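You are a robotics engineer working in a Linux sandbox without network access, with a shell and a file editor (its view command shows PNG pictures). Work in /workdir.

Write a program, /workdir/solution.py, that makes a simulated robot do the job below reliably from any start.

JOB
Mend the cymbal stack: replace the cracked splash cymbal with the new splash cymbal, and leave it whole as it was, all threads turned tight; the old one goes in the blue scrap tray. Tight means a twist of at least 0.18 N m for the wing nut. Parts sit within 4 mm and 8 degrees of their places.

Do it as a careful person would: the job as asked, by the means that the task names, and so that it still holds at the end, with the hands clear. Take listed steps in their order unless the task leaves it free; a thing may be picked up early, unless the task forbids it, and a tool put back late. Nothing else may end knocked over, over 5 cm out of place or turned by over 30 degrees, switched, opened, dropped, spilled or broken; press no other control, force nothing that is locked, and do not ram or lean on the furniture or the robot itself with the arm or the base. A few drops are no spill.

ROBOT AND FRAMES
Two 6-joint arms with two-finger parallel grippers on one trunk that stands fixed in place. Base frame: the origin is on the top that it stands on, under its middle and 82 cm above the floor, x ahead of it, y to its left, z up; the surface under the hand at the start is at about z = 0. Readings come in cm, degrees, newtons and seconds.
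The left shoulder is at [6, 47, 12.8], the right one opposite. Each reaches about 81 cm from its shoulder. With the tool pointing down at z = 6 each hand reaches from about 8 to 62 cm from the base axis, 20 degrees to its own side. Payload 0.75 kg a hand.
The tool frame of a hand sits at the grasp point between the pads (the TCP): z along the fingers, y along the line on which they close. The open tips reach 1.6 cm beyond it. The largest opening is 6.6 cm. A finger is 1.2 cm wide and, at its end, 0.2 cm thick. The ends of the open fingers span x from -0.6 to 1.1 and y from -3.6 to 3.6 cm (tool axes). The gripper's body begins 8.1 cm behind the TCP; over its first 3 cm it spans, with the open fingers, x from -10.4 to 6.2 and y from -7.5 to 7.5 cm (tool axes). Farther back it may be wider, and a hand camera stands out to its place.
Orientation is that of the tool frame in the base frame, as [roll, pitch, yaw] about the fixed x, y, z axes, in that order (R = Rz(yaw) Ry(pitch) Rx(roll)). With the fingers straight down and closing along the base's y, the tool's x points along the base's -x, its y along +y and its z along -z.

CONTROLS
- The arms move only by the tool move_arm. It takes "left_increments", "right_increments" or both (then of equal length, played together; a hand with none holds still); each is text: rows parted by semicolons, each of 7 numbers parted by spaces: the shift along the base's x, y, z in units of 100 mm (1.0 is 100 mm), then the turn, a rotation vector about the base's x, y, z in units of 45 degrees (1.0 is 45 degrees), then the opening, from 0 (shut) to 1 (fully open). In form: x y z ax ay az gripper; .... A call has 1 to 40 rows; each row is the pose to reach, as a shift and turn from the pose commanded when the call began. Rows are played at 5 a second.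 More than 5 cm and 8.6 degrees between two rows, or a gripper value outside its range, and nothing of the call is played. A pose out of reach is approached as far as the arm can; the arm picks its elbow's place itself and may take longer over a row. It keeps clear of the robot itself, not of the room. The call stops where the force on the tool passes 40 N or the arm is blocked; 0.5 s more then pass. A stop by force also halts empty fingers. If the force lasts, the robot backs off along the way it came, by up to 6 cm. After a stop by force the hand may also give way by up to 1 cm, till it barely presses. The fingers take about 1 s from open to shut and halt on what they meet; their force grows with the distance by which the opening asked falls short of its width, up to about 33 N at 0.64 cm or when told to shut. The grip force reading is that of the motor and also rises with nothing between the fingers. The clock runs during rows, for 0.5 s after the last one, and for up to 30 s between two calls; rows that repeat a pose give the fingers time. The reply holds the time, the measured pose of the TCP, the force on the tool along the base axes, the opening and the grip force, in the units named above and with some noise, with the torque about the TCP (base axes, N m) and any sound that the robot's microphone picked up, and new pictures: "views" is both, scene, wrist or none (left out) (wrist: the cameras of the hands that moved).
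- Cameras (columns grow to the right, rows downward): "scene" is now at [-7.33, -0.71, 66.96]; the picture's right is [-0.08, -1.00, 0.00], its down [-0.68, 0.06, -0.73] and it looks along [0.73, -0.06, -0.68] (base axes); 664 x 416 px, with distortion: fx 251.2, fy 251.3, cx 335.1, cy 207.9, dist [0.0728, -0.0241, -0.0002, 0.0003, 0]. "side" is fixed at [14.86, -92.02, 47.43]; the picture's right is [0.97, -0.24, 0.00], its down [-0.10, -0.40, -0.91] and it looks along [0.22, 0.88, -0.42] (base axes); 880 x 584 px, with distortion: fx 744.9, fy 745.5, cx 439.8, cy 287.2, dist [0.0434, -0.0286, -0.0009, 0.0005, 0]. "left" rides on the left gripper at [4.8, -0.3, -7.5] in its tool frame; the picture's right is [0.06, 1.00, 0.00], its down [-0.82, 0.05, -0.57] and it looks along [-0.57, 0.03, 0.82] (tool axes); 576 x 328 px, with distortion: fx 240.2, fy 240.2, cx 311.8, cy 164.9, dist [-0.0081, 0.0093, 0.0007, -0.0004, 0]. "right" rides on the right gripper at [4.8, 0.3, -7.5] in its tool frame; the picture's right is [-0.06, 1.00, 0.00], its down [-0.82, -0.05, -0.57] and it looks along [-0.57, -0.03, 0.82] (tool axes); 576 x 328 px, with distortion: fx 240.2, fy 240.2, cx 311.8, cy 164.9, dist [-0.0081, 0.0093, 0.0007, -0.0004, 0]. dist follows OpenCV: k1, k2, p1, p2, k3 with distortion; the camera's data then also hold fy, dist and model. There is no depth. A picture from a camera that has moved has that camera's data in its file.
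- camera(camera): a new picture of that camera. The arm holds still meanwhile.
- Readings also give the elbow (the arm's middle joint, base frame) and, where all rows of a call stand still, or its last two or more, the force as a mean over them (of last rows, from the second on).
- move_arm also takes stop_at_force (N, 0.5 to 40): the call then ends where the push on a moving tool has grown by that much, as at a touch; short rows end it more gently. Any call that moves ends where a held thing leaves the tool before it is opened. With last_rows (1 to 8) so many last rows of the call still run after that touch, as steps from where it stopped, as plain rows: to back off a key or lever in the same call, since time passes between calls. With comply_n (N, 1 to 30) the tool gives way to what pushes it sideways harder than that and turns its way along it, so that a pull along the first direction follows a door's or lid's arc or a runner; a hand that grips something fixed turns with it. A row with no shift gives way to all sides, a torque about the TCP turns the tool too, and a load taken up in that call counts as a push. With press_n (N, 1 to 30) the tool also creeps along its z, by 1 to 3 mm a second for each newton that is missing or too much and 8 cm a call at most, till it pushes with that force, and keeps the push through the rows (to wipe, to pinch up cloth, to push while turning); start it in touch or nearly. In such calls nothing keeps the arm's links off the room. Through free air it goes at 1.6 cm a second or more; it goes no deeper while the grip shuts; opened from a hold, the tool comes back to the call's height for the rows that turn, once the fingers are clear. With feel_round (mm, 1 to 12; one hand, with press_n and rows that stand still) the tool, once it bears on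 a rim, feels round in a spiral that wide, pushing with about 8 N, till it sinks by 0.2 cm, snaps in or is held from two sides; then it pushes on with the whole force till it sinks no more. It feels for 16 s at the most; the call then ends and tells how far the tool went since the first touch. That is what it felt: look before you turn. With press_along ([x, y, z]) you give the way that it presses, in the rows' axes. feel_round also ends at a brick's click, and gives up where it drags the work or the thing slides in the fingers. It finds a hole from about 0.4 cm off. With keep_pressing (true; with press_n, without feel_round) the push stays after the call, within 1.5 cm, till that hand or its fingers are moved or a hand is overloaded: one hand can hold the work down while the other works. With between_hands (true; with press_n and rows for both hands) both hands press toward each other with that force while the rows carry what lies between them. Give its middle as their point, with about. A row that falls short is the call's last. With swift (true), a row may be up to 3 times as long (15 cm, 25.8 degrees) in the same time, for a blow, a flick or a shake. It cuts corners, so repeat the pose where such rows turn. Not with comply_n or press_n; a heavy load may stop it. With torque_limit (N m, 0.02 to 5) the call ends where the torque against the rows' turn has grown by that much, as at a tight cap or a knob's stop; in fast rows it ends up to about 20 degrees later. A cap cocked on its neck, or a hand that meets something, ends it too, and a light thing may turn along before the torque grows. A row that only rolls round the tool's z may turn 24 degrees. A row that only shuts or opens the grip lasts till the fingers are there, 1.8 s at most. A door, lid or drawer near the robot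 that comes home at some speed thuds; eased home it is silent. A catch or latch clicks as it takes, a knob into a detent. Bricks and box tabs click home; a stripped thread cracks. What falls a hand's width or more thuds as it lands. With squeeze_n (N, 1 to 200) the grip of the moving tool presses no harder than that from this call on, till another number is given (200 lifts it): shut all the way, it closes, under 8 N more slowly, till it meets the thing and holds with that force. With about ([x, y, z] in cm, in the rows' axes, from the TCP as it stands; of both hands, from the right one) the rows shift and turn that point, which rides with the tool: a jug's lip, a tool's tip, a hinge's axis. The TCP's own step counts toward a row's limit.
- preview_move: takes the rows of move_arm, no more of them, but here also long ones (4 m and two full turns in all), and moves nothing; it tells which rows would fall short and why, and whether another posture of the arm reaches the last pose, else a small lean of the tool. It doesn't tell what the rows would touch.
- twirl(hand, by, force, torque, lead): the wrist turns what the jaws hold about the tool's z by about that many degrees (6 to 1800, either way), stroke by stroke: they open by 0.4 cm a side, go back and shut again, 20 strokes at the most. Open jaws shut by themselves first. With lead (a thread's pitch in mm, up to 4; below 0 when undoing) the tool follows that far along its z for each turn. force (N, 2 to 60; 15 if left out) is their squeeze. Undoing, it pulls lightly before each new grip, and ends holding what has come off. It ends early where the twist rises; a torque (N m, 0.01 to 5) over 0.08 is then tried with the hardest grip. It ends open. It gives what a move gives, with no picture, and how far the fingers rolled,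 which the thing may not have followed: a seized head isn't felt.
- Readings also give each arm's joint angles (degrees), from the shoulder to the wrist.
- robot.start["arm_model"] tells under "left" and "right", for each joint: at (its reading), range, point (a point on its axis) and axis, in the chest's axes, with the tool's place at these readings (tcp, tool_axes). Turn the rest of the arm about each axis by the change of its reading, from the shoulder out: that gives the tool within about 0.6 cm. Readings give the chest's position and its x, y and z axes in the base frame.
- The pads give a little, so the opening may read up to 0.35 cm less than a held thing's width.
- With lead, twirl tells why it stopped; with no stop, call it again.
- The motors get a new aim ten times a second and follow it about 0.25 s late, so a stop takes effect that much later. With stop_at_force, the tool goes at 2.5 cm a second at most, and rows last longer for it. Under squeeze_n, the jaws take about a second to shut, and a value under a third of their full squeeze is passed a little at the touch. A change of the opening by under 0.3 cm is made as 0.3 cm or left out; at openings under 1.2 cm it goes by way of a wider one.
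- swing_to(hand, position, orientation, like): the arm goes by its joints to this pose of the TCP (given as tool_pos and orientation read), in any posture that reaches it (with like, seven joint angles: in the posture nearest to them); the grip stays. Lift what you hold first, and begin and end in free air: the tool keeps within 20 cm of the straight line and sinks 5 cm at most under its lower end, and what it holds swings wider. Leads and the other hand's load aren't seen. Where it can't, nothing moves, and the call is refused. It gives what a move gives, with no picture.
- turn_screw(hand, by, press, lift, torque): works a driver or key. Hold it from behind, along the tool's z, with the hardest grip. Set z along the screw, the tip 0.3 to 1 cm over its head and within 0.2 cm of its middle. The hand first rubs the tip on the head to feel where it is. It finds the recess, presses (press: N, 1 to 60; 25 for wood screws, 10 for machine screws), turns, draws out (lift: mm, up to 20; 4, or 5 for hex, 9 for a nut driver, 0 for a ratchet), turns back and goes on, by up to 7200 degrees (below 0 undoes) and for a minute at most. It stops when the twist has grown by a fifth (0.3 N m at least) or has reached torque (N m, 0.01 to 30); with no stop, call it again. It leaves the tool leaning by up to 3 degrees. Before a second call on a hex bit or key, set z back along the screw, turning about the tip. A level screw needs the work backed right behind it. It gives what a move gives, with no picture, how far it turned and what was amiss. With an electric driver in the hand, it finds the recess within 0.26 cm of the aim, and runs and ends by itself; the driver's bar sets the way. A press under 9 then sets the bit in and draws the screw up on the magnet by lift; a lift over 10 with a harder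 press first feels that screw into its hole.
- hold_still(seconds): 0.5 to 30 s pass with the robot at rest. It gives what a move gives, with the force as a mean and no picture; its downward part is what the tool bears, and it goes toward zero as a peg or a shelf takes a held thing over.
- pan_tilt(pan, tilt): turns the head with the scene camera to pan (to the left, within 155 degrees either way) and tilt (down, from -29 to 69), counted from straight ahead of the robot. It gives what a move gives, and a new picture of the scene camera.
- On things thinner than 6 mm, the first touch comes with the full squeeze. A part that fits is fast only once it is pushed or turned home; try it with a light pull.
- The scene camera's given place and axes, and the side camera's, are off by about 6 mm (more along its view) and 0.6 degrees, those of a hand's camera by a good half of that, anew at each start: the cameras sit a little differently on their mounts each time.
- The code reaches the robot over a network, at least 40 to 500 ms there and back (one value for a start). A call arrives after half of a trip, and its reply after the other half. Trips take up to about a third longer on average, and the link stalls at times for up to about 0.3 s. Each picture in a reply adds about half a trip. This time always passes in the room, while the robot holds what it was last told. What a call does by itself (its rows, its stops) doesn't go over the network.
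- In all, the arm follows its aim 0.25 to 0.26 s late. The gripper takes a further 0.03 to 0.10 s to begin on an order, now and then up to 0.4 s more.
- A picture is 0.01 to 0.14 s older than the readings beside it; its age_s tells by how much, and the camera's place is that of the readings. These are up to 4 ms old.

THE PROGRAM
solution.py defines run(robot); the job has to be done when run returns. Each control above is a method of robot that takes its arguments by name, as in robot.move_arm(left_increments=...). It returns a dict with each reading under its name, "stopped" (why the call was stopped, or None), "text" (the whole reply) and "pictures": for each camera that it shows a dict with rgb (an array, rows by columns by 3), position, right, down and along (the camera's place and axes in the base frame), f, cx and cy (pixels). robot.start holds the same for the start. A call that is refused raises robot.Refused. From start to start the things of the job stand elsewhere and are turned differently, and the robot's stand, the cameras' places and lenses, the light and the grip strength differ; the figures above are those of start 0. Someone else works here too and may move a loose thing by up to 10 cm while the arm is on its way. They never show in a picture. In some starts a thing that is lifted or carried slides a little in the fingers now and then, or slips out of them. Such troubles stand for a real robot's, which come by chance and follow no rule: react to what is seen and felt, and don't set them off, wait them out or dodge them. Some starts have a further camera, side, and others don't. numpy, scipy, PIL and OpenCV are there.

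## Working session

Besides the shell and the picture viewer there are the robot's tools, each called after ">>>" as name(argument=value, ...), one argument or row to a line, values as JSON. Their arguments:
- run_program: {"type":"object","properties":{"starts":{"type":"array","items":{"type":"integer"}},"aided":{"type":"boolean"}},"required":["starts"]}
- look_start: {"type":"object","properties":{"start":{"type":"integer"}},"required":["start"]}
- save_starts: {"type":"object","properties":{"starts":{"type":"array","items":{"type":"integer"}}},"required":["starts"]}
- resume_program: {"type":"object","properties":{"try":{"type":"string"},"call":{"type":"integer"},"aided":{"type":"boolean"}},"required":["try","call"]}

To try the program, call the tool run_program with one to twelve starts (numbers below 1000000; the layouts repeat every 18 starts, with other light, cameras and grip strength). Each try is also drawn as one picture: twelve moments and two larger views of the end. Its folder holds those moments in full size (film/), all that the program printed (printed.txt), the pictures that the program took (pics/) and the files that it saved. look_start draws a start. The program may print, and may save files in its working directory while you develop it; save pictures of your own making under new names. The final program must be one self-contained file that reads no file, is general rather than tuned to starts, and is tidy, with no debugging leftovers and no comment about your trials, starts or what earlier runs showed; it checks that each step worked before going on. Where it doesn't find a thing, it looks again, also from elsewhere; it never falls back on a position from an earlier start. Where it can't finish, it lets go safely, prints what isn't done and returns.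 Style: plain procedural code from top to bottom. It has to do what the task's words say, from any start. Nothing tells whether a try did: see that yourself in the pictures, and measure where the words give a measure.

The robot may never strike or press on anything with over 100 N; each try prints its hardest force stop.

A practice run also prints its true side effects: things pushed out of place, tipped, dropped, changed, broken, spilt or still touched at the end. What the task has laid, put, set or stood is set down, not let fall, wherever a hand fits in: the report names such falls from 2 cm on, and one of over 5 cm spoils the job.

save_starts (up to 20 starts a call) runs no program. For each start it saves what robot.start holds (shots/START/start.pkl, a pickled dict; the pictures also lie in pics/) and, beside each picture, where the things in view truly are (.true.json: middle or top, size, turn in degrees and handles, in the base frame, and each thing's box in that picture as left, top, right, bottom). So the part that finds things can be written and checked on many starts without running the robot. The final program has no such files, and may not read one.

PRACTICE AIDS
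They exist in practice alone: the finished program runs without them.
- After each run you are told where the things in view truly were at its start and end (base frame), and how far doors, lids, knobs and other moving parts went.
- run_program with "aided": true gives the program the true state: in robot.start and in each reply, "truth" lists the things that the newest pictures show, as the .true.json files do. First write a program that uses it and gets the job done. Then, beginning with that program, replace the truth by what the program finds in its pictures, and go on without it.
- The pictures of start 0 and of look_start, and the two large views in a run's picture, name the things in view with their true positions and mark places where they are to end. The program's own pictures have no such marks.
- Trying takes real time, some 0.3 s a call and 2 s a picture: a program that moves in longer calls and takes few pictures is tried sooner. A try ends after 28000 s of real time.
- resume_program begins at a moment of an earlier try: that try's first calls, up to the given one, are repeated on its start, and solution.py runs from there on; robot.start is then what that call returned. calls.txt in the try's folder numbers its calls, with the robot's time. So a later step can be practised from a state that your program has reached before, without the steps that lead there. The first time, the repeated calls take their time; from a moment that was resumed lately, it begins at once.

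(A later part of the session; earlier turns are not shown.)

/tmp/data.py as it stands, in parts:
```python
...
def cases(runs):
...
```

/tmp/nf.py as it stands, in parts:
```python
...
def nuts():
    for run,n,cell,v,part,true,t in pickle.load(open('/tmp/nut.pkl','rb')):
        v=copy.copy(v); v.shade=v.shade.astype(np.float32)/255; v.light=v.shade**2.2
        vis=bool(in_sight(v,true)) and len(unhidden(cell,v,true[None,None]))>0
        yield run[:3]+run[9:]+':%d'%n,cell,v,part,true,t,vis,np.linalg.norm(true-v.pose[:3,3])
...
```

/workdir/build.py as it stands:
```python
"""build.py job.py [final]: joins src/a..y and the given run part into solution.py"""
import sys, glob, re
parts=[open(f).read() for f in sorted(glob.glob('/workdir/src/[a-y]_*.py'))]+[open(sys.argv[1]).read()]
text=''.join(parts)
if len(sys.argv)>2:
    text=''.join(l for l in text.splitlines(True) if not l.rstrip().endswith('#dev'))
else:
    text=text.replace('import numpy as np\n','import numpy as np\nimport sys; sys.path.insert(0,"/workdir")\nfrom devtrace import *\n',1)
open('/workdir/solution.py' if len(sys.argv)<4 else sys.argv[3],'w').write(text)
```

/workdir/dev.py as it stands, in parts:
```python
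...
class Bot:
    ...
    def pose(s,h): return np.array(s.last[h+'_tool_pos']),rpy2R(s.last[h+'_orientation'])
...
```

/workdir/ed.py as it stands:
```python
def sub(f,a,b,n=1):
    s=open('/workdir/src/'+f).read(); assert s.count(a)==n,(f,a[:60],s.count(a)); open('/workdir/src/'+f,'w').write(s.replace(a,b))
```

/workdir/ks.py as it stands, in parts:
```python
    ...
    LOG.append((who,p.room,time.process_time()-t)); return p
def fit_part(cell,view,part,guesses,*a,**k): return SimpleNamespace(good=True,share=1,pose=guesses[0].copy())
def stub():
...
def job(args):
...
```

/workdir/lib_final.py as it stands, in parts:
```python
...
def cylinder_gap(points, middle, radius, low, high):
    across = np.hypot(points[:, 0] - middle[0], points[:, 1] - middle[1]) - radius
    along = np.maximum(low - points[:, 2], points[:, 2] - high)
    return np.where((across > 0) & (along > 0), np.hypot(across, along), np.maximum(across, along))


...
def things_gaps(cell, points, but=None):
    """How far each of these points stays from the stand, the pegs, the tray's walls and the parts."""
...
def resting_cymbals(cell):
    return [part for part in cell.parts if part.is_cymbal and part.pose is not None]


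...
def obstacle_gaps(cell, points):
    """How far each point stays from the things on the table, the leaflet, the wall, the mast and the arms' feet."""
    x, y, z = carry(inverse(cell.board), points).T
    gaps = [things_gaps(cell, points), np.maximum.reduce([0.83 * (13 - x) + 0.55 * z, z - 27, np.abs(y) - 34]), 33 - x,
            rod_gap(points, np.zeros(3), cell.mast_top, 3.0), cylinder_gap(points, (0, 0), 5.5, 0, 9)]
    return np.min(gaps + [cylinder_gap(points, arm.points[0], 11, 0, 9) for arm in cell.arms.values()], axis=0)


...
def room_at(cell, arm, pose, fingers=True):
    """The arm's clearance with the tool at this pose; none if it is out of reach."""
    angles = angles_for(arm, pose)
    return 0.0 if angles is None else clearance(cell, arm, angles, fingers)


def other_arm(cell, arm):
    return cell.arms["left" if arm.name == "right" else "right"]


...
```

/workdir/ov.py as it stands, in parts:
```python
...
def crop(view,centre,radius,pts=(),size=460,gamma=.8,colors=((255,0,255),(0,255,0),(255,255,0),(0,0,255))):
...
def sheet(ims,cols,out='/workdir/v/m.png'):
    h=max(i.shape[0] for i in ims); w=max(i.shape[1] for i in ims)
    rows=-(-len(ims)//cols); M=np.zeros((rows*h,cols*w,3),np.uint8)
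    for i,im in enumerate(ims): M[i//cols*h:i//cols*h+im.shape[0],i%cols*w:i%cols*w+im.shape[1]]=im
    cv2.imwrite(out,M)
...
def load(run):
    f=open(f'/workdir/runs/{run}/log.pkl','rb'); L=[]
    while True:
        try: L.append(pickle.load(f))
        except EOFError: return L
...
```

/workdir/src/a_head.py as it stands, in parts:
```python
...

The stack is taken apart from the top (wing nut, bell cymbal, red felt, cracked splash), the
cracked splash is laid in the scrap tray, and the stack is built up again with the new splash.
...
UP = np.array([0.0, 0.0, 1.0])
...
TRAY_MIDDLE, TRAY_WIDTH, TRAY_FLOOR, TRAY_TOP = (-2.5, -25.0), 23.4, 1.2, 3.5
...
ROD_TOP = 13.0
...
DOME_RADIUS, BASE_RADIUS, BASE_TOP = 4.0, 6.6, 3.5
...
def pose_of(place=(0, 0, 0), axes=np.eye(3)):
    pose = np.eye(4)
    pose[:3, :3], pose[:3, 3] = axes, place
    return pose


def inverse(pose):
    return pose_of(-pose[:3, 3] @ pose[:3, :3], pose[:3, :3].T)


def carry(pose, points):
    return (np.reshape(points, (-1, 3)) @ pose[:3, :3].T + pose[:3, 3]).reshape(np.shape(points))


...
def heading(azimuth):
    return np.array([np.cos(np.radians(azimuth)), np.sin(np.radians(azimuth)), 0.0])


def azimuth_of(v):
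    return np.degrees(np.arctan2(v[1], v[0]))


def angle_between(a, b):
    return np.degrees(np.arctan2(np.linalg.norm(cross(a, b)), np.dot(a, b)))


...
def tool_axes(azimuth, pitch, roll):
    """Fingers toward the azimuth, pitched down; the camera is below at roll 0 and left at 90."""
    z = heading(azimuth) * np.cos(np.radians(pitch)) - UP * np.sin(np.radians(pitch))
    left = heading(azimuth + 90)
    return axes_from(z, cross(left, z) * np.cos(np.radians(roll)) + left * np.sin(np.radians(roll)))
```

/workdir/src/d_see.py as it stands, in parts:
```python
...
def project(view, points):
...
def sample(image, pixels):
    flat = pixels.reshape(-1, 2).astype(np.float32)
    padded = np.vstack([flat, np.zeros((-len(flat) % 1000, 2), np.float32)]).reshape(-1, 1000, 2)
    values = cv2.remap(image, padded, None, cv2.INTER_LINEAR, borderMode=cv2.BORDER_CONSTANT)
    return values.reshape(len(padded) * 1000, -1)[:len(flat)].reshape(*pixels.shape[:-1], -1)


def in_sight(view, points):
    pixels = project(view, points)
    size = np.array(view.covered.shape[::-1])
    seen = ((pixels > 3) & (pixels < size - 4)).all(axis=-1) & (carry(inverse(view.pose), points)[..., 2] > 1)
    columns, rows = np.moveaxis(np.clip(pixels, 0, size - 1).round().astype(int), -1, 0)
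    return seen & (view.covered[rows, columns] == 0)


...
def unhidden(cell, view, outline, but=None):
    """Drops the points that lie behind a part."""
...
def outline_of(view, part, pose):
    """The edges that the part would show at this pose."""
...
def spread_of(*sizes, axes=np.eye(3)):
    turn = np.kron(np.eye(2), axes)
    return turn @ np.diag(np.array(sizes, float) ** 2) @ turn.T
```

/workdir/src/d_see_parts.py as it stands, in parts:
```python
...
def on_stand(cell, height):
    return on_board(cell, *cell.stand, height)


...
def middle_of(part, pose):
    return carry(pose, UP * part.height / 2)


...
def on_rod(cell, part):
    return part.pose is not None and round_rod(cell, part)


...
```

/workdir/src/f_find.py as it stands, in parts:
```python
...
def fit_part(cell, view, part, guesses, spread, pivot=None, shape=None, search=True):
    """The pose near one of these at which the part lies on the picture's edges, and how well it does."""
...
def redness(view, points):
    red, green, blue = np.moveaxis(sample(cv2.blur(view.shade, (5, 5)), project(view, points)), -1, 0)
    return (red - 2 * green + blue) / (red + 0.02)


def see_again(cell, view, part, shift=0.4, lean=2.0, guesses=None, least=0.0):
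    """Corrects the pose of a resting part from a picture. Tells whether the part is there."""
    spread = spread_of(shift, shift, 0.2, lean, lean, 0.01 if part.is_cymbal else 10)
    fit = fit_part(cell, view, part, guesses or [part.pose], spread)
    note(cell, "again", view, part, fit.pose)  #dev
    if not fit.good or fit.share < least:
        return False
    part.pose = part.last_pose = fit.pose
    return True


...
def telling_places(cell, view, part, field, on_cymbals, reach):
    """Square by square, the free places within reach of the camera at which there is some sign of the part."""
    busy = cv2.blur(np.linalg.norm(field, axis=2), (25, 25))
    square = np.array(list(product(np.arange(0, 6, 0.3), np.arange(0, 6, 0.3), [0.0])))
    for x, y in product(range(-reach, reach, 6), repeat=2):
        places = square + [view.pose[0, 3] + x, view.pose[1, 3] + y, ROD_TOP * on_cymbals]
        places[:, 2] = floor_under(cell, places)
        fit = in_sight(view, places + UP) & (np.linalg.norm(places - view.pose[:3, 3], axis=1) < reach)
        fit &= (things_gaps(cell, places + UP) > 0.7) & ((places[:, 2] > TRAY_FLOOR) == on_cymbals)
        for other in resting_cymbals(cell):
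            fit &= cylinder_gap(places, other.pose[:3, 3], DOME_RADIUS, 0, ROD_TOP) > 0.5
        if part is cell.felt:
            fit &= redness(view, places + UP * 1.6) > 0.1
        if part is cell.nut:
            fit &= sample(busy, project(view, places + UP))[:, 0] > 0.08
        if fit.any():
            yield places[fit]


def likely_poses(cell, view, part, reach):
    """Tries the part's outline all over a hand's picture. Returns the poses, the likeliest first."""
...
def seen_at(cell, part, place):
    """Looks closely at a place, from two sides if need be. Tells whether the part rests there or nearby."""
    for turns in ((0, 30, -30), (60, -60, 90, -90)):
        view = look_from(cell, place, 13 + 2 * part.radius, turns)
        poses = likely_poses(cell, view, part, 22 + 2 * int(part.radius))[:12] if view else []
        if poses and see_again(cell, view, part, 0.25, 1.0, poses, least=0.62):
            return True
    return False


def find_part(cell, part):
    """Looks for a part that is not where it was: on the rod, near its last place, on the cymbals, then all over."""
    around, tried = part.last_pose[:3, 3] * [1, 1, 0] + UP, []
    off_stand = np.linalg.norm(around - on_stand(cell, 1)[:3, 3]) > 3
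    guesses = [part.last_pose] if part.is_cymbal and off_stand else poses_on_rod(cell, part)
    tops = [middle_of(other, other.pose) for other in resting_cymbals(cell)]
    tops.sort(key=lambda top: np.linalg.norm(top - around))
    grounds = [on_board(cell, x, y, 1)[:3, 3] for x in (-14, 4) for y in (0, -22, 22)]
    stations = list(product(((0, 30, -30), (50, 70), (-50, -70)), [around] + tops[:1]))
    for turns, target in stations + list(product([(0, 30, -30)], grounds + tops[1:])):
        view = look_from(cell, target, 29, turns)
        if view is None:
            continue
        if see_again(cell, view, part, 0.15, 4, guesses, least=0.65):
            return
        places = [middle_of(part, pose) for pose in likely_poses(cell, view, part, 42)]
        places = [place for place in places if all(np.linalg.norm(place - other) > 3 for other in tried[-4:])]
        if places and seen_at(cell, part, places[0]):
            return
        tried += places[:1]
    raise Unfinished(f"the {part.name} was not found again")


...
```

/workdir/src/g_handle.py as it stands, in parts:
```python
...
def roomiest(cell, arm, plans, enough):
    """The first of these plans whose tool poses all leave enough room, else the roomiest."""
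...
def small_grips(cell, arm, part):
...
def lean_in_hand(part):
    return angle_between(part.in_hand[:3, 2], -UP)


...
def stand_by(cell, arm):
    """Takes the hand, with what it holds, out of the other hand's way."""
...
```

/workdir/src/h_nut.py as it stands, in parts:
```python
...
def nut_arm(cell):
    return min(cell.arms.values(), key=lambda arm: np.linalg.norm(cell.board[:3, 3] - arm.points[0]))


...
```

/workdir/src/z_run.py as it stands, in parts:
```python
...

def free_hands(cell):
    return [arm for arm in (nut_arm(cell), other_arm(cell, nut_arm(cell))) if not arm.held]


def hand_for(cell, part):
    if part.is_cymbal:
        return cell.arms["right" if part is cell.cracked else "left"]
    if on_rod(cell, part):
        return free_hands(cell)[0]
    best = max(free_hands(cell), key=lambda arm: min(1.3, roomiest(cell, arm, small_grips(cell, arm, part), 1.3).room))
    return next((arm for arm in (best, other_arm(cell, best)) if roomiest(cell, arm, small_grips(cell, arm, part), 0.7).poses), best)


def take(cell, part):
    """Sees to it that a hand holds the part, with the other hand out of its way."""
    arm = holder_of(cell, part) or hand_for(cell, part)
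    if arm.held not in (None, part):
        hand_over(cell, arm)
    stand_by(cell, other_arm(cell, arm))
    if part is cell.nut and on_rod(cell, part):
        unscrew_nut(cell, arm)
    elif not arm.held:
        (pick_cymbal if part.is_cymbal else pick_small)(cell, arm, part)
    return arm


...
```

```bash
cd /workdir && cat > /tmp/nf5.py <<'EOF'
import sys; sys.path.insert(0,'/tmp')
from nf import *
ims=[]
for tag,cell,v,part,true,t,vis,d in nuts():
    if tag not in '069143:344 069140:198 073136:299 070144:310 069143:160 069138:162'.split(): continue
    P=S.likely_poses(cell,v,part,26)[:12]
    fit=fit_part(cell,v,part,P,spread_of(.25,.25,.2,1,1,10)); p=middle_of(part,fit.pose)
    im=crop(v,p,5,[outline_of(v,part,fit.pose)[::2]],280); cv2.putText(im,tag+' %.2f '%fit.share+str(carry(inverse(cell.board),p).round()),(2,10),0,.4,(0,255,255),1); ims.append(im)
sheet(ims,6)
g=[]; S.trace=lambda *a,**k: a[0]=='guesses' and g.append(a[1])
for run,n,cell,v,part,true,t in pickle.load(open('/tmp/cases.pkl','rb')):
    if part.name!='red felt': continue
    d=np.linalg.norm(true-v.pose[:3,3]); vis=bool(in_sight(v,true)) and len(unhidden(cell,v,true[None,None]))>0
    P=S.likely_poses(cell,v,part,42 if d>21 else 24)[:12]
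    if not P: print(run,n,vis,'d%.0f'%d,'none'); continue
    fit=fit_part(cell,v,part,P,spread_of(.25,.25,.2,1,1,10))
    print(run,n,vis,'d%.0f'%d,'s%.2f n%d e%.1f'%(g[-1][0][0],len(P),np.linalg.norm(middle_of(part,P[0])-true)),'share %.2f %3d e%.1f l%3d/%d'%(fit.share,fit.count,np.linalg.norm(middle_of(part,fit.pose)-true),angle_between(fit.pose[:3,2],UP),t['tilt']),fit.good)
EOF
python /tmp/nf5.py
```

```text
057_start8 265 True d24 none
058_start24 277 True d23 none
067_start126 246 True d25 s0.37 n11 e0.2 share 0.84 113 e0.1 l  1/0 True
067_start126 276 True d26 s0.79 n12 e0.1 share 0.97 148 e0.1 l  0/0 True
069_start139 251 False d21 none
069_start139 253 True d20 s0.73 n11 e0.2 share 0.99 148 e0.1 l  9/9 True
069_start139 255 True d29 s0.23 n5 e3.2 share 0.97  74 e0.5 l  9/9 True
069_start139 257 True d28 s0.57 n12 e0.3 share 0.96 146 e0.2 l  8/9 True
069_start139 261 False d16 none
069_start139 263 True d45 none
069_start139 265 True d25 s0.42 n12 e0.1 share 0.98 113 e0.1 l  9/9 True
069_start139 267 False d14 none
069_start139 269 False d39 none
069_start141 176 True d27 s0.86 n12 e0.1 share 0.98 149 e0.2 l  0/0 True
069_start141 178 True d16 s0.59 n12 e0.3 share 0.96 145 e0.2 l  0/0 True
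069_start143 246 True d29 s0.62 n12 e0.2 share 0.89 135 e0.2 l  1/0 True
069_start143 249 True d15 s0.72 n11 e0.0 share 0.82 122 e0.1 l  0/0 True
072_start139 251 False d22 none
072_start139 253 True d28 s0.57 n12 e0.3 share 0.99 135 e0.1 l  9/9 True
072_start139 255 True d17 s0.58 n12 e0.4 share 0.96 145 e0.1 l  9/9 True
```

View /workdir/v/m.png

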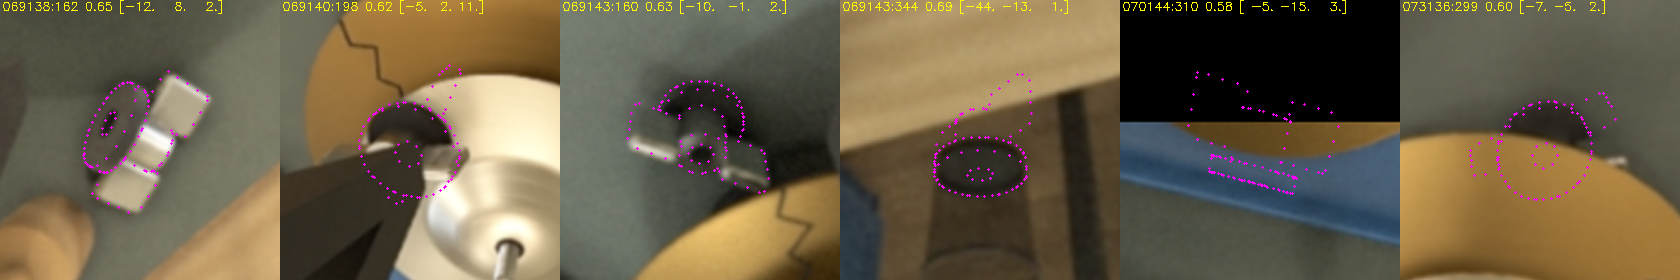

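```bash
cd /workdir && python - <<'EOF'
from ed import sub
sub('f_find.py','''def see_again(cell, view, part, shift=0.4, lean=2.0, guesses=None, least=0.0):''','''def see_again(cell, view, part, shift=0.4, lean=2.0, guesses=None, share=0.0, count=0):''')
sub('f_find.py','''    if not fit.good or fit.share < least:''','''    if not fit.good or fit.share < share or fit.count < count:''')
sub('f_find.py','''poses, least=0.62):''','''poses, share=0.61, count=80):''')
sub('f_find.py','''guesses, least=0.65):''','''guesses, share=0.65):''')
sub('f_find.py','''        fit = in_sight(view, places + UP) & (np.linalg.norm(places - view.pose[:3, 3], axis=1) < reach)
        fit &= (things_gaps(cell, places + UP) > 0.7) & ((places[:, 2] > TRAY_FLOOR) == on_cymbals)
        for other in resting_cymbals(cell):
            fit &= cylinder_gap(places, other.pose[:3, 3], DOME_RADIUS, 0, ROD_TOP) > 0.5
        if part is cell.felt:
            fit &= redness(view, places + UP * 1.6) > 0.1
        if part is cell.nut:
            fit &= sample(busy, project(view, places + UP))[:, 0] > 0.08
        if fit.any():
            yield places[fit]
''','''        keep = in_sight(view, places + UP) & (np.linalg.norm(places - view.pose[:3, 3], axis=1) < reach)
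        keep &= (obstacle_gaps(cell, places + UP) > 0.7) & (places[:, 0] > 3)
        keep &= (places[:, 2] > TRAY_FLOOR) == on_cymbals
        for other in resting_cymbals(cell):
            keep &= cylinder_gap(places, other.pose[:3, 3], DOME_RADIUS, 0, ROD_TOP) > 0.5
        if part is cell.felt:
            keep &= redness(view, places + UP * 1.6) > 0.1
        if part is cell.nut:
            keep &= sample(busy, project(view, places + UP))[:, 0] > 0.08
        if keep.any():
            yield places[keep]
''')
EOF
grep -n "least=" src/*.py; grep -n "cover_things\|likely_poses\|find_part\|seen_at" *.py src/*.py | grep -v "^solution\|^src/f_find" ; ./mk; (python ks.py 48 s > /tmp/ks.out 2>&1 & python l.py 40 > /tmp/l.out 2>&1; wait); tail -8 /tmp/ks.out | cut -c1-200; tail -8 /tmp/l.out | cut -c1-200
```

```text
l.py:20:    def find_part(cell,p):
l.py:24:    L.find_part=find_part
lib_final.py:1121:def cover_things(cell, view):
lib_final.py:1132:def likely_poses(cell, view, part, around, reach):
lib_final.py:1134:    cover_things(cell, view)
lib_final.py:1167:def seen_at(cell, part, place):
lib_final.py:1171:        poses = likely_poses(cell, view, part, place, 0)[:24] if view else []
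lib_final.py:1177:def find_part(cell, part):
lib_final.py:1190:        places = [pose[:3, 3] * [1, 1, 0] for pose in likely_poses(cell, view, part, target, 18)]
lib_final.py:1192:        if places and seen_at(cell, part, places[0]):
lib_final.py:1945:        find_part(cell, lost[0])
src/z_run.py:78:        find_part(cell, lost[0])
                      ~~~~~~~~~^^^^^^^^^^^^^^^^^^^^^^^^^^^^^^^^^^
  File "/workdir/lib_final.py", line 1090, in see_again
    if not fit.good or fit.share < share or fit.count < count:
                                            ^^^^^^^^^
AttributeError: 'types.SimpleNamespace' object has no attribute 'count'
 {} []
learn                    n  96 room [10. 10. 10. 10.] cpu max 0.0
park:wing                n  48 room [1.94 2.04 2.06 2.16] cpu max 0.1
AttributeError: 'types.SimpleNamespace' object has no attribute 'count'
 wing nut at [-17.  -7.] lean 114 {}
39 (38.3, -5)  see_again
    if not fit.good or fit.share < share or fit.count < count:
                                            ^^^^^^^^^
AttributeError: 'types.SimpleNamespace' object has no attribute 'count'
 wing nut at [-19.  -7.] lean 180 {}
Counter({(False, 0): 40})
```

```bash
cd /workdir && grep -n "share=" ks.py l.py /tmp/u.py | cut -c1-220; sed -i 's/share=1.0/share=1.0,count=150/; s/share=1,/share=1,count=150,/; s/share=1)/share=1,count=150)/' ks.py; grep -n "share=" ks.py | cut -c1-220
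```

```text
ks.py:44:def fit_part(cell,view,part,guesses,*a,**k): return SimpleNamespace(good=True,share=1,pose=guesses[0].copy())
44:def fit_part(cell,view,part,guesses,*a,**k): return SimpleNamespace(good=True,share=1,count=150,pose=guesses[0].copy())
```

```bash
cd /workdir && (python ks.py 72 s > /tmp/ks.out 2>&1 & (python l.py 40 > /tmp/l.out 2>&1; python l.py 40 u > /tmp/l2.out 2>&1); wait); tail -22 /tmp/ks.out | cut -c1-200; tail -8 /tmp/l.out | cut -c1-200;  tail -8 /tmp/l2.out | cut -c1-200
```

```text
  File "/workdir/lib_final.py", line 1251, in see_stand
    outline = unhidden(cell, view, np.vstack([near_side] + rims))
  File "/workdir/lib_final.py", line 681, in unhidden
    outline = outline[~behind_part(view.pose[:3, 3], outline[:, 0], part, pose)]
                                   ^^^^^^^^^
AttributeError: 'NoneType' object has no attribute 'pose'
 {'Setback: the right arm has no room for the next move.': 1} ['put_on_rod:wing']
learn                    n 144 room [10. 10. 10. 10.] cpu max 0.0
park:wing                n  74 room [1.94 2.05 2.07 2.16] cpu max 0.1
pick_cymbal:bell         n  72 room [1.58 1.59 1.76 1.89] cpu max 0.5
stand_by:bell            n 144 room [3.19 3.29 3.58 4.37] cpu max 0.0
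pick_small:red           n 144 room [2.21 2.52 2.65 3.2 ] cpu max 1.2
park:red                 n  72 room [1.08 1.1  1.42 3.5 ] cpu max 0.1
pick_cymbal:cracked      n  72 room [3.19 3.19 3.19 3.19] cpu max 0.0
lay_in_tray:cracked      n 144 room [1.1  1.28 1.3  2.34] cpu max 0.1
hand_over:bell           n  72 room [5.85 6.75 7.02 7.39] cpu max 0.0
pick_cymbal:new          n  72 room [2.18 2.18 2.18 2.18] cpu max 0.3
put_on_rod:new           n  72 room [2.04 2.04 2.04 2.07] cpu max 0.0
put_on_rod:red           n  72 room [4.09 4.65 4.65 5.88] cpu max 0.0
put_on_rod:bell          n  72 room [2.12 2.12 2.12 2.12] cpu max 0.0
pick_small:wing          n  72 room [1.5 1.5 2.5 3.2] cpu max 0.8
put_on_rod:wing          n  72 room [0.   2.6  6.18 8.85] cpu max 0.0
28 (33.3, -5) 81, in unhidden
    outline = outline[~behind_part(view.pose[:3, 3], outline[:, 0], part, pose)]
                                   ^^^^^^^^^
AttributeError: 'NoneType' object has no attribute 'pose'
 red felt at [-13.  -1.] lean 90 {'the left arm has no room for the next mov': 1}
Counter({(True, 2): 17, (True, 3): 17, (True, 4): 3, (True, 1): 2, (False, 0): 1})
Counter({(True, 1): 40})
```

```bash
cd /workdir && cat ks.py | cut -c1-240; cat l.py | cut -c1-240; grep -v "^  " /tmp/ks.out | head | cut -c1-200
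```

```text
# offline kinematic simulation of the planners (no physics, no pictures)
import sys,glob,pickle,subprocess,traceback,io,contextlib,collections,time,numpy as np
from types import SimpleNamespace
subprocess.run('python build.py src/z_run.py final /workdir/lib_final.py',shell=True)
import lib_final as L
np.set_printoptions(precision=2,suppress=True,linewidth=200)
BASE=sorted(glob.glob('runs/058_start*/c_6[0-9]_*.pkl')+glob.glob('runs/058_start*/c_5[0-9]_*.pkl'))
LAYOUTS=[(28.3,0),(38.3,-10),(38.3,10),(38.3,-5),(33.3,-5),(33.3,5)]
class Refused(Exception): pass
LOG=[]; RNG=None; SLIDE=0
def caller(k=2):
    f=sys._getframe(k); return f.f_code.co_name
def play(cell,arm,path,opening=None):
    arm.angles=arm.command=np.array(path[-1]); arm.in_step=True
    if opening is not None:
        arm.opening=opening
        if not arm.held: arm.width=6.6*opening
def settle(cell,arm,pose,*a):
    q=L.angles_for(arm,pose)
    if q is not None: play(cell,arm,[q])
    return True
def set_fingers(cell,arm,opening,**k):
    arm.opening=opening; arm.width=6.6*opening if opening>0 or caller()!='grip_wings' else 5.1
def take_hold(cell,arm,part,in_hand,widths):
    part._sag=0; arm.opening=0; arm.width=np.mean(widths); L.note_held(arm,part,in_hand); return True
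def roll_hand(cell,arm,angle,*a,**k):
    arm.angles=arm.command=arm.angles+np.eye(6)[5]*L.twist_of(arm,[angle]*6)
def see_held(cell,arm):
    if SLIDE and RNG.uniform()<SLIDE:
        p=arm.held; d=RNG.normal(size=3)*[.5,0,.5,][:3]
        sag=0
        if p.is_cymbal:
            sag=RNG.uniform(0,10)-getattr(p,'_sag',0); p._sag=getattr(p,'_sag',0)+sag; sag*=-np.sign(p.in_hand[1,2]); d*=.6
        if not L.round_rod(cell,p) and np.linalg.norm(L.entry_of(cell,p)-L.UP*L.ROD_TOP)>1.2:
            p.in_hand=L.nudge(np.r_[d,-sag,RNG.normal()*6,0],(0,0,.6))@p.in_hand
        elif p.is_cymbal: p._sag-=sag*-np.sign(p.in_hand[1,2])
    return True
real_best=L.best_plan
def best_plan(cell,arm,plans,enough=2.5):
    who=caller().replace('<genexpr>',''); who+=':'+(arm.held.name.split()[0] if arm.held else getattr(sys._getframe(1).f_locals.get('part'),'name','-').split()[0]); t=time.process_time()
    try: p=real_best(cell,arm,plans,enough)
    except L.Missed: LOG.append((who,0,time.process_time()-t)); raise
    LOG.append((who,p.room,time.process_time()-t)); return p
def fit_part(cell,view,part,guesses,*a,**k): return SimpleNamespace(good=True,share=1,count=150,pose=guesses[0].copy())
def stub():
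    L.play,L.settle,L.set_fingers,L.take_hold,L.roll_hand,L.see_held,L.best_plan,L.fit_part=play,settle,set_fingers,take_hold,roll_hand,see_held,best_plan,fit_part
    L.look=lambda *a:None; L.see_tray=lambda c:0.0; L.get_in_step=lambda c,a:None; L.brace=lambda *a:None
    L.nut_is_firm=lambda c,a:(set_fingers(c,a,1.0),c.nut.pose[2,3]<10.93)[1]
    L.learn_from=lambda c,a,v:a.sightings.append(0)
def make(seed,place=None,yaw=0,scale=1.0):
    global RNG; RNG=rng=np.random.default_rng(seed)
    d=pickle.load(open(BASE[seed%len(BASE)],'rb'))[1]; cell=SimpleNamespace(**d); cell.robot=SimpleNamespace(Refused=Refused); cell.setbacks=0
    L.set_up_parts(cell)
    place=LAYOUTS[seed%6] if place is None else place
    L.lay_out(cell,L.pose_of((*(np.array(place)+rng.normal(size=2)*.5),0),L.rotation(L.UP*(yaw+rng.normal()*.6))))
    for a in cell.arms.values():
        a.errors=rng.normal(size=17)*L.ERROR_SIZE*scale; a.held=None; a.opening=1.0; a.width=6.6; play(cell,a,[L.angles_for(a,L.rest_pose(a))])
    return cell,place
def job(args):
    global SLIDE
    seed,mode=args; stub(); LOG.clear(); SLIDE=.25 if 's' in mode else 0
    r=np.random.default_rng(seed+999)
    cell,place=make(seed) if 'w' not in mode else make(seed,(r.uniform(27,40),r.uniform(-11,11)),r.uniform(-5,5))
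    out=io.StringIO(); end='done'
    with contextlib.redirect_stdout(out):
        try:
            for a in cell.arms.values(): a.sightings=[]; L.learn_arm(cell,a); L.stand_by(cell,a); LOG.append(('learn',len(a.sightings),0))
            L.mend(cell)
        except (L.Unfinished,L.Missed) as e: end=str(e)
        except Exception: end=traceback.format_exc()
    return seed,place,end,list(LOG),out.getvalue()
if __name__=='__main__':
    from multiprocessing import Pool
    n=int(sys.argv[1]); mode=sys.argv[2] if len(sys.argv)>2 else ''
    res=Pool(2).map(job,[(s,mode) for s in range(n)],1)
    by=collections.defaultdict(list)
    for seed,place,end,log,out in res:
        if end!='done' or out: print(seed,np.array(place),end,dict(collections.Counter(out.splitlines())),[w for w,r,t in log if r==0][:1])
        for w,r,t in log[:40]: by[w].append((r,t))
    for w,v in by.items(): v=np.array(v); print('%-24s n %3d room'%(w,len(v)),np.percentile(v[:,0],[0,2,10,50]),'cpu max %.1f'%v[:,1].max())
# lying parts in the kinematic sim
import sys; sys.path.insert(0,'/workdir')
import ks, numpy as np, io, contextlib, collections, traceback
from multiprocessing import Pool
L=ks.L; UPR=len(sys.argv)>2
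def one(seed):
    ks.stub(); ks.SLIDE=0; cell,place=ks.make(seed,scale=.4); r=np.random.default_rng(seed)
    part=cell.nut if seed%4 else cell.felt
    cell.cracked.pose=cell.tray@L.pose_of(L.UP*L.TRAY_FLOOR); cell.new.pose=L.on_stand(cell,cell.new.seat)
    if part is cell.felt:
        cell.nut.pose=L.on_board(cell,-13,-7,.8); a=cell.arms['right']; a.width=.15; a.opening=0
        L.note_held(a,cell.bell,L.inverse(L.pinch_on(cell.bell,80,90))); cell.bell.roll=90
        a.angles=a.command=L.angles_for(a,L.held_at(cell.bell,np.array([30,-32,24.]),30,35))
    part.pose=None
    poses=[p for p in L.resting_poses(cell,part) if (p[2,2]<.5)!=UPR]
    while True:
        xy=L.on_board(cell,*(np.array([-13,1 if part is cell.felt else -7])+L.heading(r.uniform(0,360))[:2]*r.uniform(2,10)),0)[:3,3]; xy[2]=L.floor_under(cell,xy)
        if L.obstacle_gaps(cell,(xy+L.UP)[None])[0]>part.radius+.2 and np.linalg.norm(xy[:2]-cell.board[:2,3])>10.5 and xy[2]<1: break
    part.pose=L.shifted(poses[r.integers(len(poses))],xy); story=[f'{part.name} at {(xy-cell.board[:3,3])[:2].round()} lean {L.lean_of(part):.0f}']
    def find_part(cell,p):
        last=p.last_pose; story.append('lies(%.0f)'%L.angle_between(last[:3,2],L.UP))
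        ps=[q for q in L.resting_poses(cell,p) if -.9<q[2,2]<.5]; q=max(ps,key=lambda q:abs(q[:3,2]@last[:3,2]) if p is cell.felt else q[:3,2]@last[:3,2])
        ps=[x for x in L.resting_poses(cell,p) if x[2,2]<-.9]; q=max(ps,key=lambda q:abs(q[:3,1]@last[:3,1])) if last[2,2]<-.9 else q; xy=L.carry(last,L.UP*1.3); xy[2]=L.floor_under(cell,xy); p.pose=L.shifted(q,xy)
    L.find_part=find_part
    nh=L.note_held
    def note_held(a,p,h): nh(a,p,h); p is part and story.append('grip%.0f'%L.lean_in_hand(p))
    L.note_held=note_held
    out=io.StringIO(); end='done'
    with contextlib.redirect_stdout(out):
        try: L.mend(cell)
        except L.Unfinished as e: end=str(e)
        except Exception: end=traceback.format_exc()[-200:]
    L.note_held=nh
    return seed,place,end,' '.join(story[:9]),{k[9:50]:v for k,v in collections.Counter(out.getvalue().splitlines()).items() if 'does not stand' not in k}
R=Pool(2).map(one,range(int(sys.argv[1])),1)
for r in R:
    if r[2]!='done' or r[4]: print(*r)
print(collections.Counter((r[2]=='done',r[3].count('grip')) for r in R))
26 [38.3 10. ] Traceback (most recent call last):
AttributeError: 'NoneType' object has no attribute 'pose'
 {'Setback: the right arm has no room for the next move.': 1} ['put_on_rod:wing']
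27 [38.3 -5. ] Traceback (most recent call last):
AttributeError: 'NoneType' object has no attribute 'pose'
 {'Setback: the right arm cannot follow a line that the step needs.': 1} []
68 [38.3 10. ] Traceback (most recent call last):
AttributeError: 'NoneType' object has no attribute 'pose'
 {'Setback: the right arm has no room for the next move.': 1} ['put_on_rod:wing']
learn                    n 144 room [10. 10. 10. 10.] cpu max 0.0
```

```bash
cd /workdir && sed -i 's/L.look=lambda \*a:None;/L.look=lambda *a:None; L.see_stand=lambda c:None;/' ks.py && python - <<'EOF'
import ks
for s in (26,27,68):
    r=ks.job((s,'s')); print(r[:3],r[4],[(w,round(x,2)) for w,x,t in r[3][-8:]])
EOF
```

```text
(26, (38.3, 10), 'done') Setback: the right arm has no room for the next move.
 [('pick_small:red', 3.2), ('put_on_rod:red', np.float64(5.88)), ('put_on_rod:bell', np.float64(2.12)), ('pick_small:wing', 1.5), ('put_on_rod:wing', 0), ('park:wing', np.float64(2.5)), ('pick_small:wing', 3.2), ('put_on_rod:wing', np.float64(6.08))]
(27, (38.3, -5), 'done') Setback: the right arm cannot follow a line that the step needs.
 [('stand_by:bell', np.float64(5.28)), ('pick_cymbal:new', np.float64(2.18)), ('put_on_rod:new', np.float64(2.04)), ('pick_small:red', np.float64(2.86)), ('put_on_rod:red', np.float64(6.11)), ('put_on_rod:bell', np.float64(2.12)), ('pick_small:wing', 3.2), ('put_on_rod:wing', np.float64(8.85))]
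(68, (38.3, 10), 'too many steps went wrong') Setback: the right arm has no room for the next move.
Setback: the right arm has no room for the next move.
Setback: the right arm has no room for the next move.
Setback: the right arm has no room for the next move.
Setback: the right arm has no room for the next move.
Setback: the right arm has no room for the next move.
Setback: the right arm has no room for the next move.
Setback: the right arm has no room for the next move.
Setback: the right arm cannot follow a line that the step needs.
Setback: the right arm has no room for the next move.
Setback: the right arm has no room for the next move.
Setback: the right arm has no room for the next move.
Setback: the right arm has no room for the next move.
Setback: the right arm has no room for the next move.
Setback: the right arm has no room for the next move.
Setback: the right arm has no room for the next move.
 [('pick_small:wing', 1.5), ('put_on_rod:wing', 0), ('park:wing', np.float64(3.15)), ('pick_small:wing', 1.5), ('put_on_rod:wing', 0), ('park:wing', np.float64(2.32)), ('pick_small:wing', 1.5), ('put_on_rod:wing', 0)]
```

```bash
cd /workdir && cat src/h_nut.py | head -120; python - <<'EOF'
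import ks,numpy as np
L=ks.L
orig=L.pick_small
def ps(cell,arm,part):
    if part is cell.nut:
        print('nut at',L.carry(L.inverse(cell.board),part.pose[:3,3]),'az',L.azimuth_of(part.pose[:3,0]),arm.name,'nut_arm',L.nut_arm(cell).name,[ (a.name,round(L.roomiest(cell,a,L.small_grips(cell,a,part),2.5).room,2)) for a in cell.arms.values()])
        for a in cell.arms.values():
            o=L.azimuth_of(cell.board[:3,3]-a.points[0])
            print(a.name,[(p,r,round(L.room_at(cell,a,L.pose_of(L.on_stand(cell,L.ROD_TOP+5)[:3,3]+3*L.heading(o),L.tool_axes(o,p,r)),fingers=False),1)) for r in (0,180) for p in (90,75,60,48,36)])
    orig(cell,arm,part)
    if part is cell.nut: print('   lean in hand',L.lean_in_hand(part),part.in_hand[:3,2])
L.pick_small=ps
r=ks.job((68,'s'))
print(r[4][:1500])
EOF
```

```text
# ------------------------------------------------------------------------------- turning the nut

# For long turns the half-open fingers work like a spanner: each pushes one wing round, so they do
# not drag the loose stand about. They meet the wings this many degrees before lining up with them.
SPANNER_WIDTH, SPANNER_LAG = 3.1, 45


def nut_arm(cell):
    return min(cell.arms.values(), key=lambda arm: np.linalg.norm(cell.board[:3, 3] - arm.points[0]))


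def wing_angle(cell, arm, direction, lag=0):
    """The hand's turn, clockwise from straight out, at which it meets the wings with most travel left."""
    turn = azimuth_of(cell.nut.pose[:3, 3] - arm.points[0]) - azimuth_of(cell.nut.pose[:3, 0])
    return direction * ((direction * turn - lag + 90) % 180 - 90)


def over_nut(cell, arm, turn, rise):
    place = cell.nut.pose[:3, 3] + UP * rise
    return pose_of(place, tool_axes(azimuth_of(place - arm.points[0]) - turn, 90, 0))


def see_nut_on_rod(cell, arm):
    """Brings the open hand over the nut and measures where it is and how its wings stand."""
    nut = cell.nut
    travel(cell, arm, over_nut(cell, arm, wing_angle(cell, arm, 1), 7), 1.0)
    view, pose = look(cell, arm.name), nut.pose
    guesses = [pose @ turning(UP * spin) for spin in range(0, 180, 30)]
    fit = fit_part(cell, view, nut, guesses, spread_of(0.3, 0.3, 0.02, 0.5, 0.5, 10))
    if fit.good:
        fit.pose[2, 3] = pose[2, 3]
    else:
        fit = fit_part(cell, view, nut, poses_on_rod(cell, nut), spread_of(0.3, 0.3, 0.2, 0.5, 0.5, 10))
    note(cell, "again", view, nut, fit.pose)  #dev
    if not fit.good:
        nut.pose = None
        raise Missed("the wing nut is not seen on the rod")
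    shift = carry(inverse(on_stand(cell, 0)), fit.pose[:3, 3])[:2]
    if np.linalg.norm(shift) > 0.15:
        move_stand(cell, shift)
    nut.pose = pose_of(fit.pose[:3, 3], rotation(UP * azimuth_of(fit.pose[:3, 0])))


def place_hand(cell, arm, pose):
    """Turns the open hand and sets it at a pose round the nut."""
    if not arm.in_step:
        get_in_step(cell, arm)
    angles = angles_for(arm, pose)
    if angles is None:
        raise Unfinished("the wing nut is out of reach")
    roll_hand(cell, arm, twist_of(arm, angles) - twist_of(arm), 20)
    if np.linalg.norm(true_tool(arm)[:3, 3] - pose[:3, 3]) > 0.6:
        glide(cell, arm, pose, step=0.6)
    settle(cell, arm, pose, (0.1, 0.1, 0.25))


def turn_nut(cell, arm, angle, step, slack=0.0, **options):
    """Rolls the hand, clockwise from above, and keeps track of the nut. Returns how far the nut went."""
    before = twist_of(arm)
    roll_hand(cell, arm, angle, step, **options)
    turned = twist_of(arm) - before
    turned -= np.clip(turned, -slack, slack)
    cell.nut.pose = cell.nut.pose @ shifted(turning(-UP * turned), -UP * THREAD_PITCH * turned / 360)
    trace("turn", angle, turned, "%.3f" % cell.nut.pose[2, 3], true_tool(arm)[:3, 3] - cell.nut.pose[:3, 3], arm.width, "T", cell.reply[arm.name + "_ft_torque"][2], "F", arm.force[2], cell.reply["stopped"])  #dev
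    return abs(turned)


def spin_nut(cell, arm, direction):
    """Turns the nut on by up to half a turn. Tells whether it ran freely."""
    first = wing_angle(cell, arm, direction, SPANNER_LAG) - 20 * direction
    middle = over_nut(cell, arm, 0, 2.8) @ pose_of((-0.15, 0, 0))
    place_hand(cell, arm, middle @ turning(UP * first))
    set_fingers(cell, arm, SPANNER_WIDTH / 6.6, squeeze_n=200)
    angle = 105 * direction - first
    free = turn_nut(cell, arm, angle, 15, 20, torque_limit=0.25) > abs(angle) - 30
    set_fingers(cell, arm, 1.0)
    return free


def grip_wings(cell, arm, direction, rise=2.2):
    place_hand(cell, arm, over_nut(cell, arm, wing_angle(cell, arm, direction), rise))
    set_fingers(cell, arm, 0.0, squeeze_n=cell.nut.squeeze)
    if not 4.8 < arm.width < 5.5:
        leave_nut(cell, arm)
        raise Missed("the fingers missed the nut's wings")


def leave_nut(cell, arm):
    set_fingers(cell, arm, 1.0)
    glide(cell, arm, shifted(true_tool(arm), UP * 5), step=0.7)


def brace(cell, arm, rise):
    """Aims the hand this far above the nut that it grips, so that it pulls or presses with some newtons."""
    if not arm.in_step:
        get_in_step(cell, arm)
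    command = arm.angles - droop(arm, arm.angles) + np.linalg.solve(jacobian(arm, arm.angles), [0, 0, rise, 0, 0, 0])
    send_rows(cell, arm, [(arm.command + command) / 2, command, command], 0.0)


def turn_pressing(cell, arm, angle):
    """Turns the nut while pressing on it, which steadies the stand and eases the thread."""
    grip_wings(cell, arm, np.sign(angle))
    brace(cell, arm, -0.5)
    return turn_nut(cell, arm, angle, 4, torque_limit=0.4)


def draw_off_nut(cell, arm):
    """Pulls lightly at the nut and lifts it off the rod. If it does not come, it is let down again."""
    grip_wings(cell, arm, -1, rise=1.2)
    nut, tool = cell.nut, true_tool(arm)
    glide(cell, arm, shifted(tool, UP * 1.3), step=0.25)
    trace("pull", true_tool(arm)[2, 3] - tool[2, 3], arm.force)  #dev
    if true_tool(arm)[2, 3] < tool[2, 3] + 0.6:
        glide(cell, arm, shifted(tool, -UP * 0.3), step=0.25)
        set_fingers(cell, arm, 1.0)
        return False
    nut.pose[2, 3] = NUT_SEAT + THREAD_LENGTH
    note_held(arm, nut, inverse(tool) @ nut.pose)
    glide(cell, arm, shifted(tool, UP * (ROD_TOP + 2.5 - NUT_SEAT - THREAD_LENGTH)), step=0.3)
nut at [-13.   -7.    0.8] az 174.91704338332408 right nut_arm left [('left', 0.78), ('right', 1.5)]
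left [(90, 0, np.float64(4.8)), (75, 0, np.float64(4.9)), (60, 0, np.float64(5.5)), (48, 0, np.float64(5.3)), (36, 0, np.float64(0.1)), (90, 180, 0.0), (75, 180, 0.0), (60, 180, 0.0), (48, 180, 0.0), (36, 180, np.float64(0.1))]
right [(90, 0, 0.0), (75, 0, 0.0), (60, 0, 0.0), (48, 0, 0.0), (36, 0, np.float64(7.1)), (90, 180, 0.0), (75, 180, 0.0), (60, 180, 0.0), (48, 180, 0.0), (36, 180, 0.0)]
   lean in hand 8.113763355857419e-09 [ 0. -0. -1.]
Setback: the right arm has no room for the next move.
nut at [-13.   -7.    0.8] az -6.9314081595800845 right nut_arm left [('left', 0.6), ('right', 1.5)]
left [(90, 0, np.float64(1.2)), (75, 0, np.float64(0.5)), (60, 0, np.float64(0.6)), (48, 0, np.float64(0.8)), (36, 0, np.float64(0.1)), (90, 180, 0.0), (75, 180, 0.0), (60, 180, 0.0), (48, 180, 0.0), (36, 180, np.float64(0.1))]
right [(90, 0, 0.0), (75, 0, 0.0), (60, 0, 0.0), (48, 0, 0.0), (36, 0, np.float64(7.1)), (90, 180, 0.0), (75, 180, 0.0), (60, 180, 0.0), (48, 180, 0.0), (36, 180, 0.0)]
   lean in hand 1.090942561050488e-08 [ 0. -0. -1.]
Setback: the right arm has no room for the next move.
nut at [-13.   -7.    0.8] az -6.9314081590886625 right nut_arm left [('left', 0.6), ('right', 1.5)]
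left [(90, 0, np.float64(1.5)), (75, 0, np.float64(1.0)), (60, 0, np.float64(0.9)), (48, 0, np.float64(0.7)), (36, 0, np.float64(0.1)), (90, 180, 0.0), (75, 180, 0.0), (60, 180, 0.0), (48, 18
```

```bash
cd /workdir && python - <<'EOF'
from ed import sub
s=open('src/z_run.py').read()
a=s.index('def free_hands('); b=s.index('def take(')
s=s[:a]+'''def hands_by_choice(cell):
    """A free hand comes before a busy one, and else the one that is nearer to the stand."""
    return sorted((nut_arm(cell), other_arm(cell, nut_arm(cell))), key=lambda arm: bool(arm.held))


def hand_for(cell, part):
    if part.is_cymbal:
        return cell.arms["right" if part is cell.cracked else "left"]
    if on_rod(cell, part):
        return hands_by_choice(cell)[0]
    rooms = {}
    for arm in hands_by_choice(cell):
        stand_by(cell, other_arm(cell, arm))
        enough = 0.65 if arm.held else 1.3
        rooms[arm.name] = min(enough, roomiest(cell, arm, small_grips(cell, arm, part), enough).room)
        if rooms[arm.name] == enough:
            break
    return cell.arms[max(rooms, key=rooms.get)]


'''+s[b:]
s=s.replace('free_hands(cell)[0]','hands_by_choice(cell)[0]')
open('src/z_run.py','w').write(s)
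EOF
grep -n free_hands src/*.py; ./mk; python ks.py 96 s > /tmp/ks.out 2>&1; cut -c1-200 /tmp/ks.out
```

```text
27 [38.3 -5. ] done {'Setback: the right arm cannot follow a line that the step needs.': 1} []
learn                    n 192 room [10. 10. 10. 10.] cpu max 0.0
park:wing                n  96 room [1.51 1.94 2.06 2.16] cpu max 0.1
pick_cymbal:bell         n  96 room [1.58 1.59 1.7  1.89] cpu max 0.4
stand_by:bell            n 192 room [3.19 3.29 3.6  4.36] cpu max 0.0
pick_small:red           n 192 room [2.21 2.52 2.62 3.2 ] cpu max 1.2
park:red                 n  96 room [0.95 1.09 1.45 3.49] cpu max 0.1
pick_cymbal:cracked      n  96 room [3.19 3.19 3.19 3.19] cpu max 0.0
lay_in_tray:cracked      n 192 room [1.1  1.3  1.3  2.34] cpu max 0.1
hand_over:bell           n  96 room [5.85 6.71 7.06 7.39] cpu max 0.0
pick_cymbal:new          n  96 room [2.18 2.18 2.18 2.18] cpu max 0.3
put_on_rod:new           n  96 room [2.04 2.04 2.04 2.07] cpu max 0.0
put_on_rod:red           n  96 room [3.64 4.6  4.65 5.88] cpu max 0.0
put_on_rod:bell          n  96 room [2.12 2.12 2.12 2.12] cpu max 0.0
pick_small:wing          n  96 room [1.5  2.49 2.52 3.2 ] cpu max 0.9
put_on_rod:wing          n  96 room [6.42 7.75 8.45 8.85] cpu max 0.0
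```

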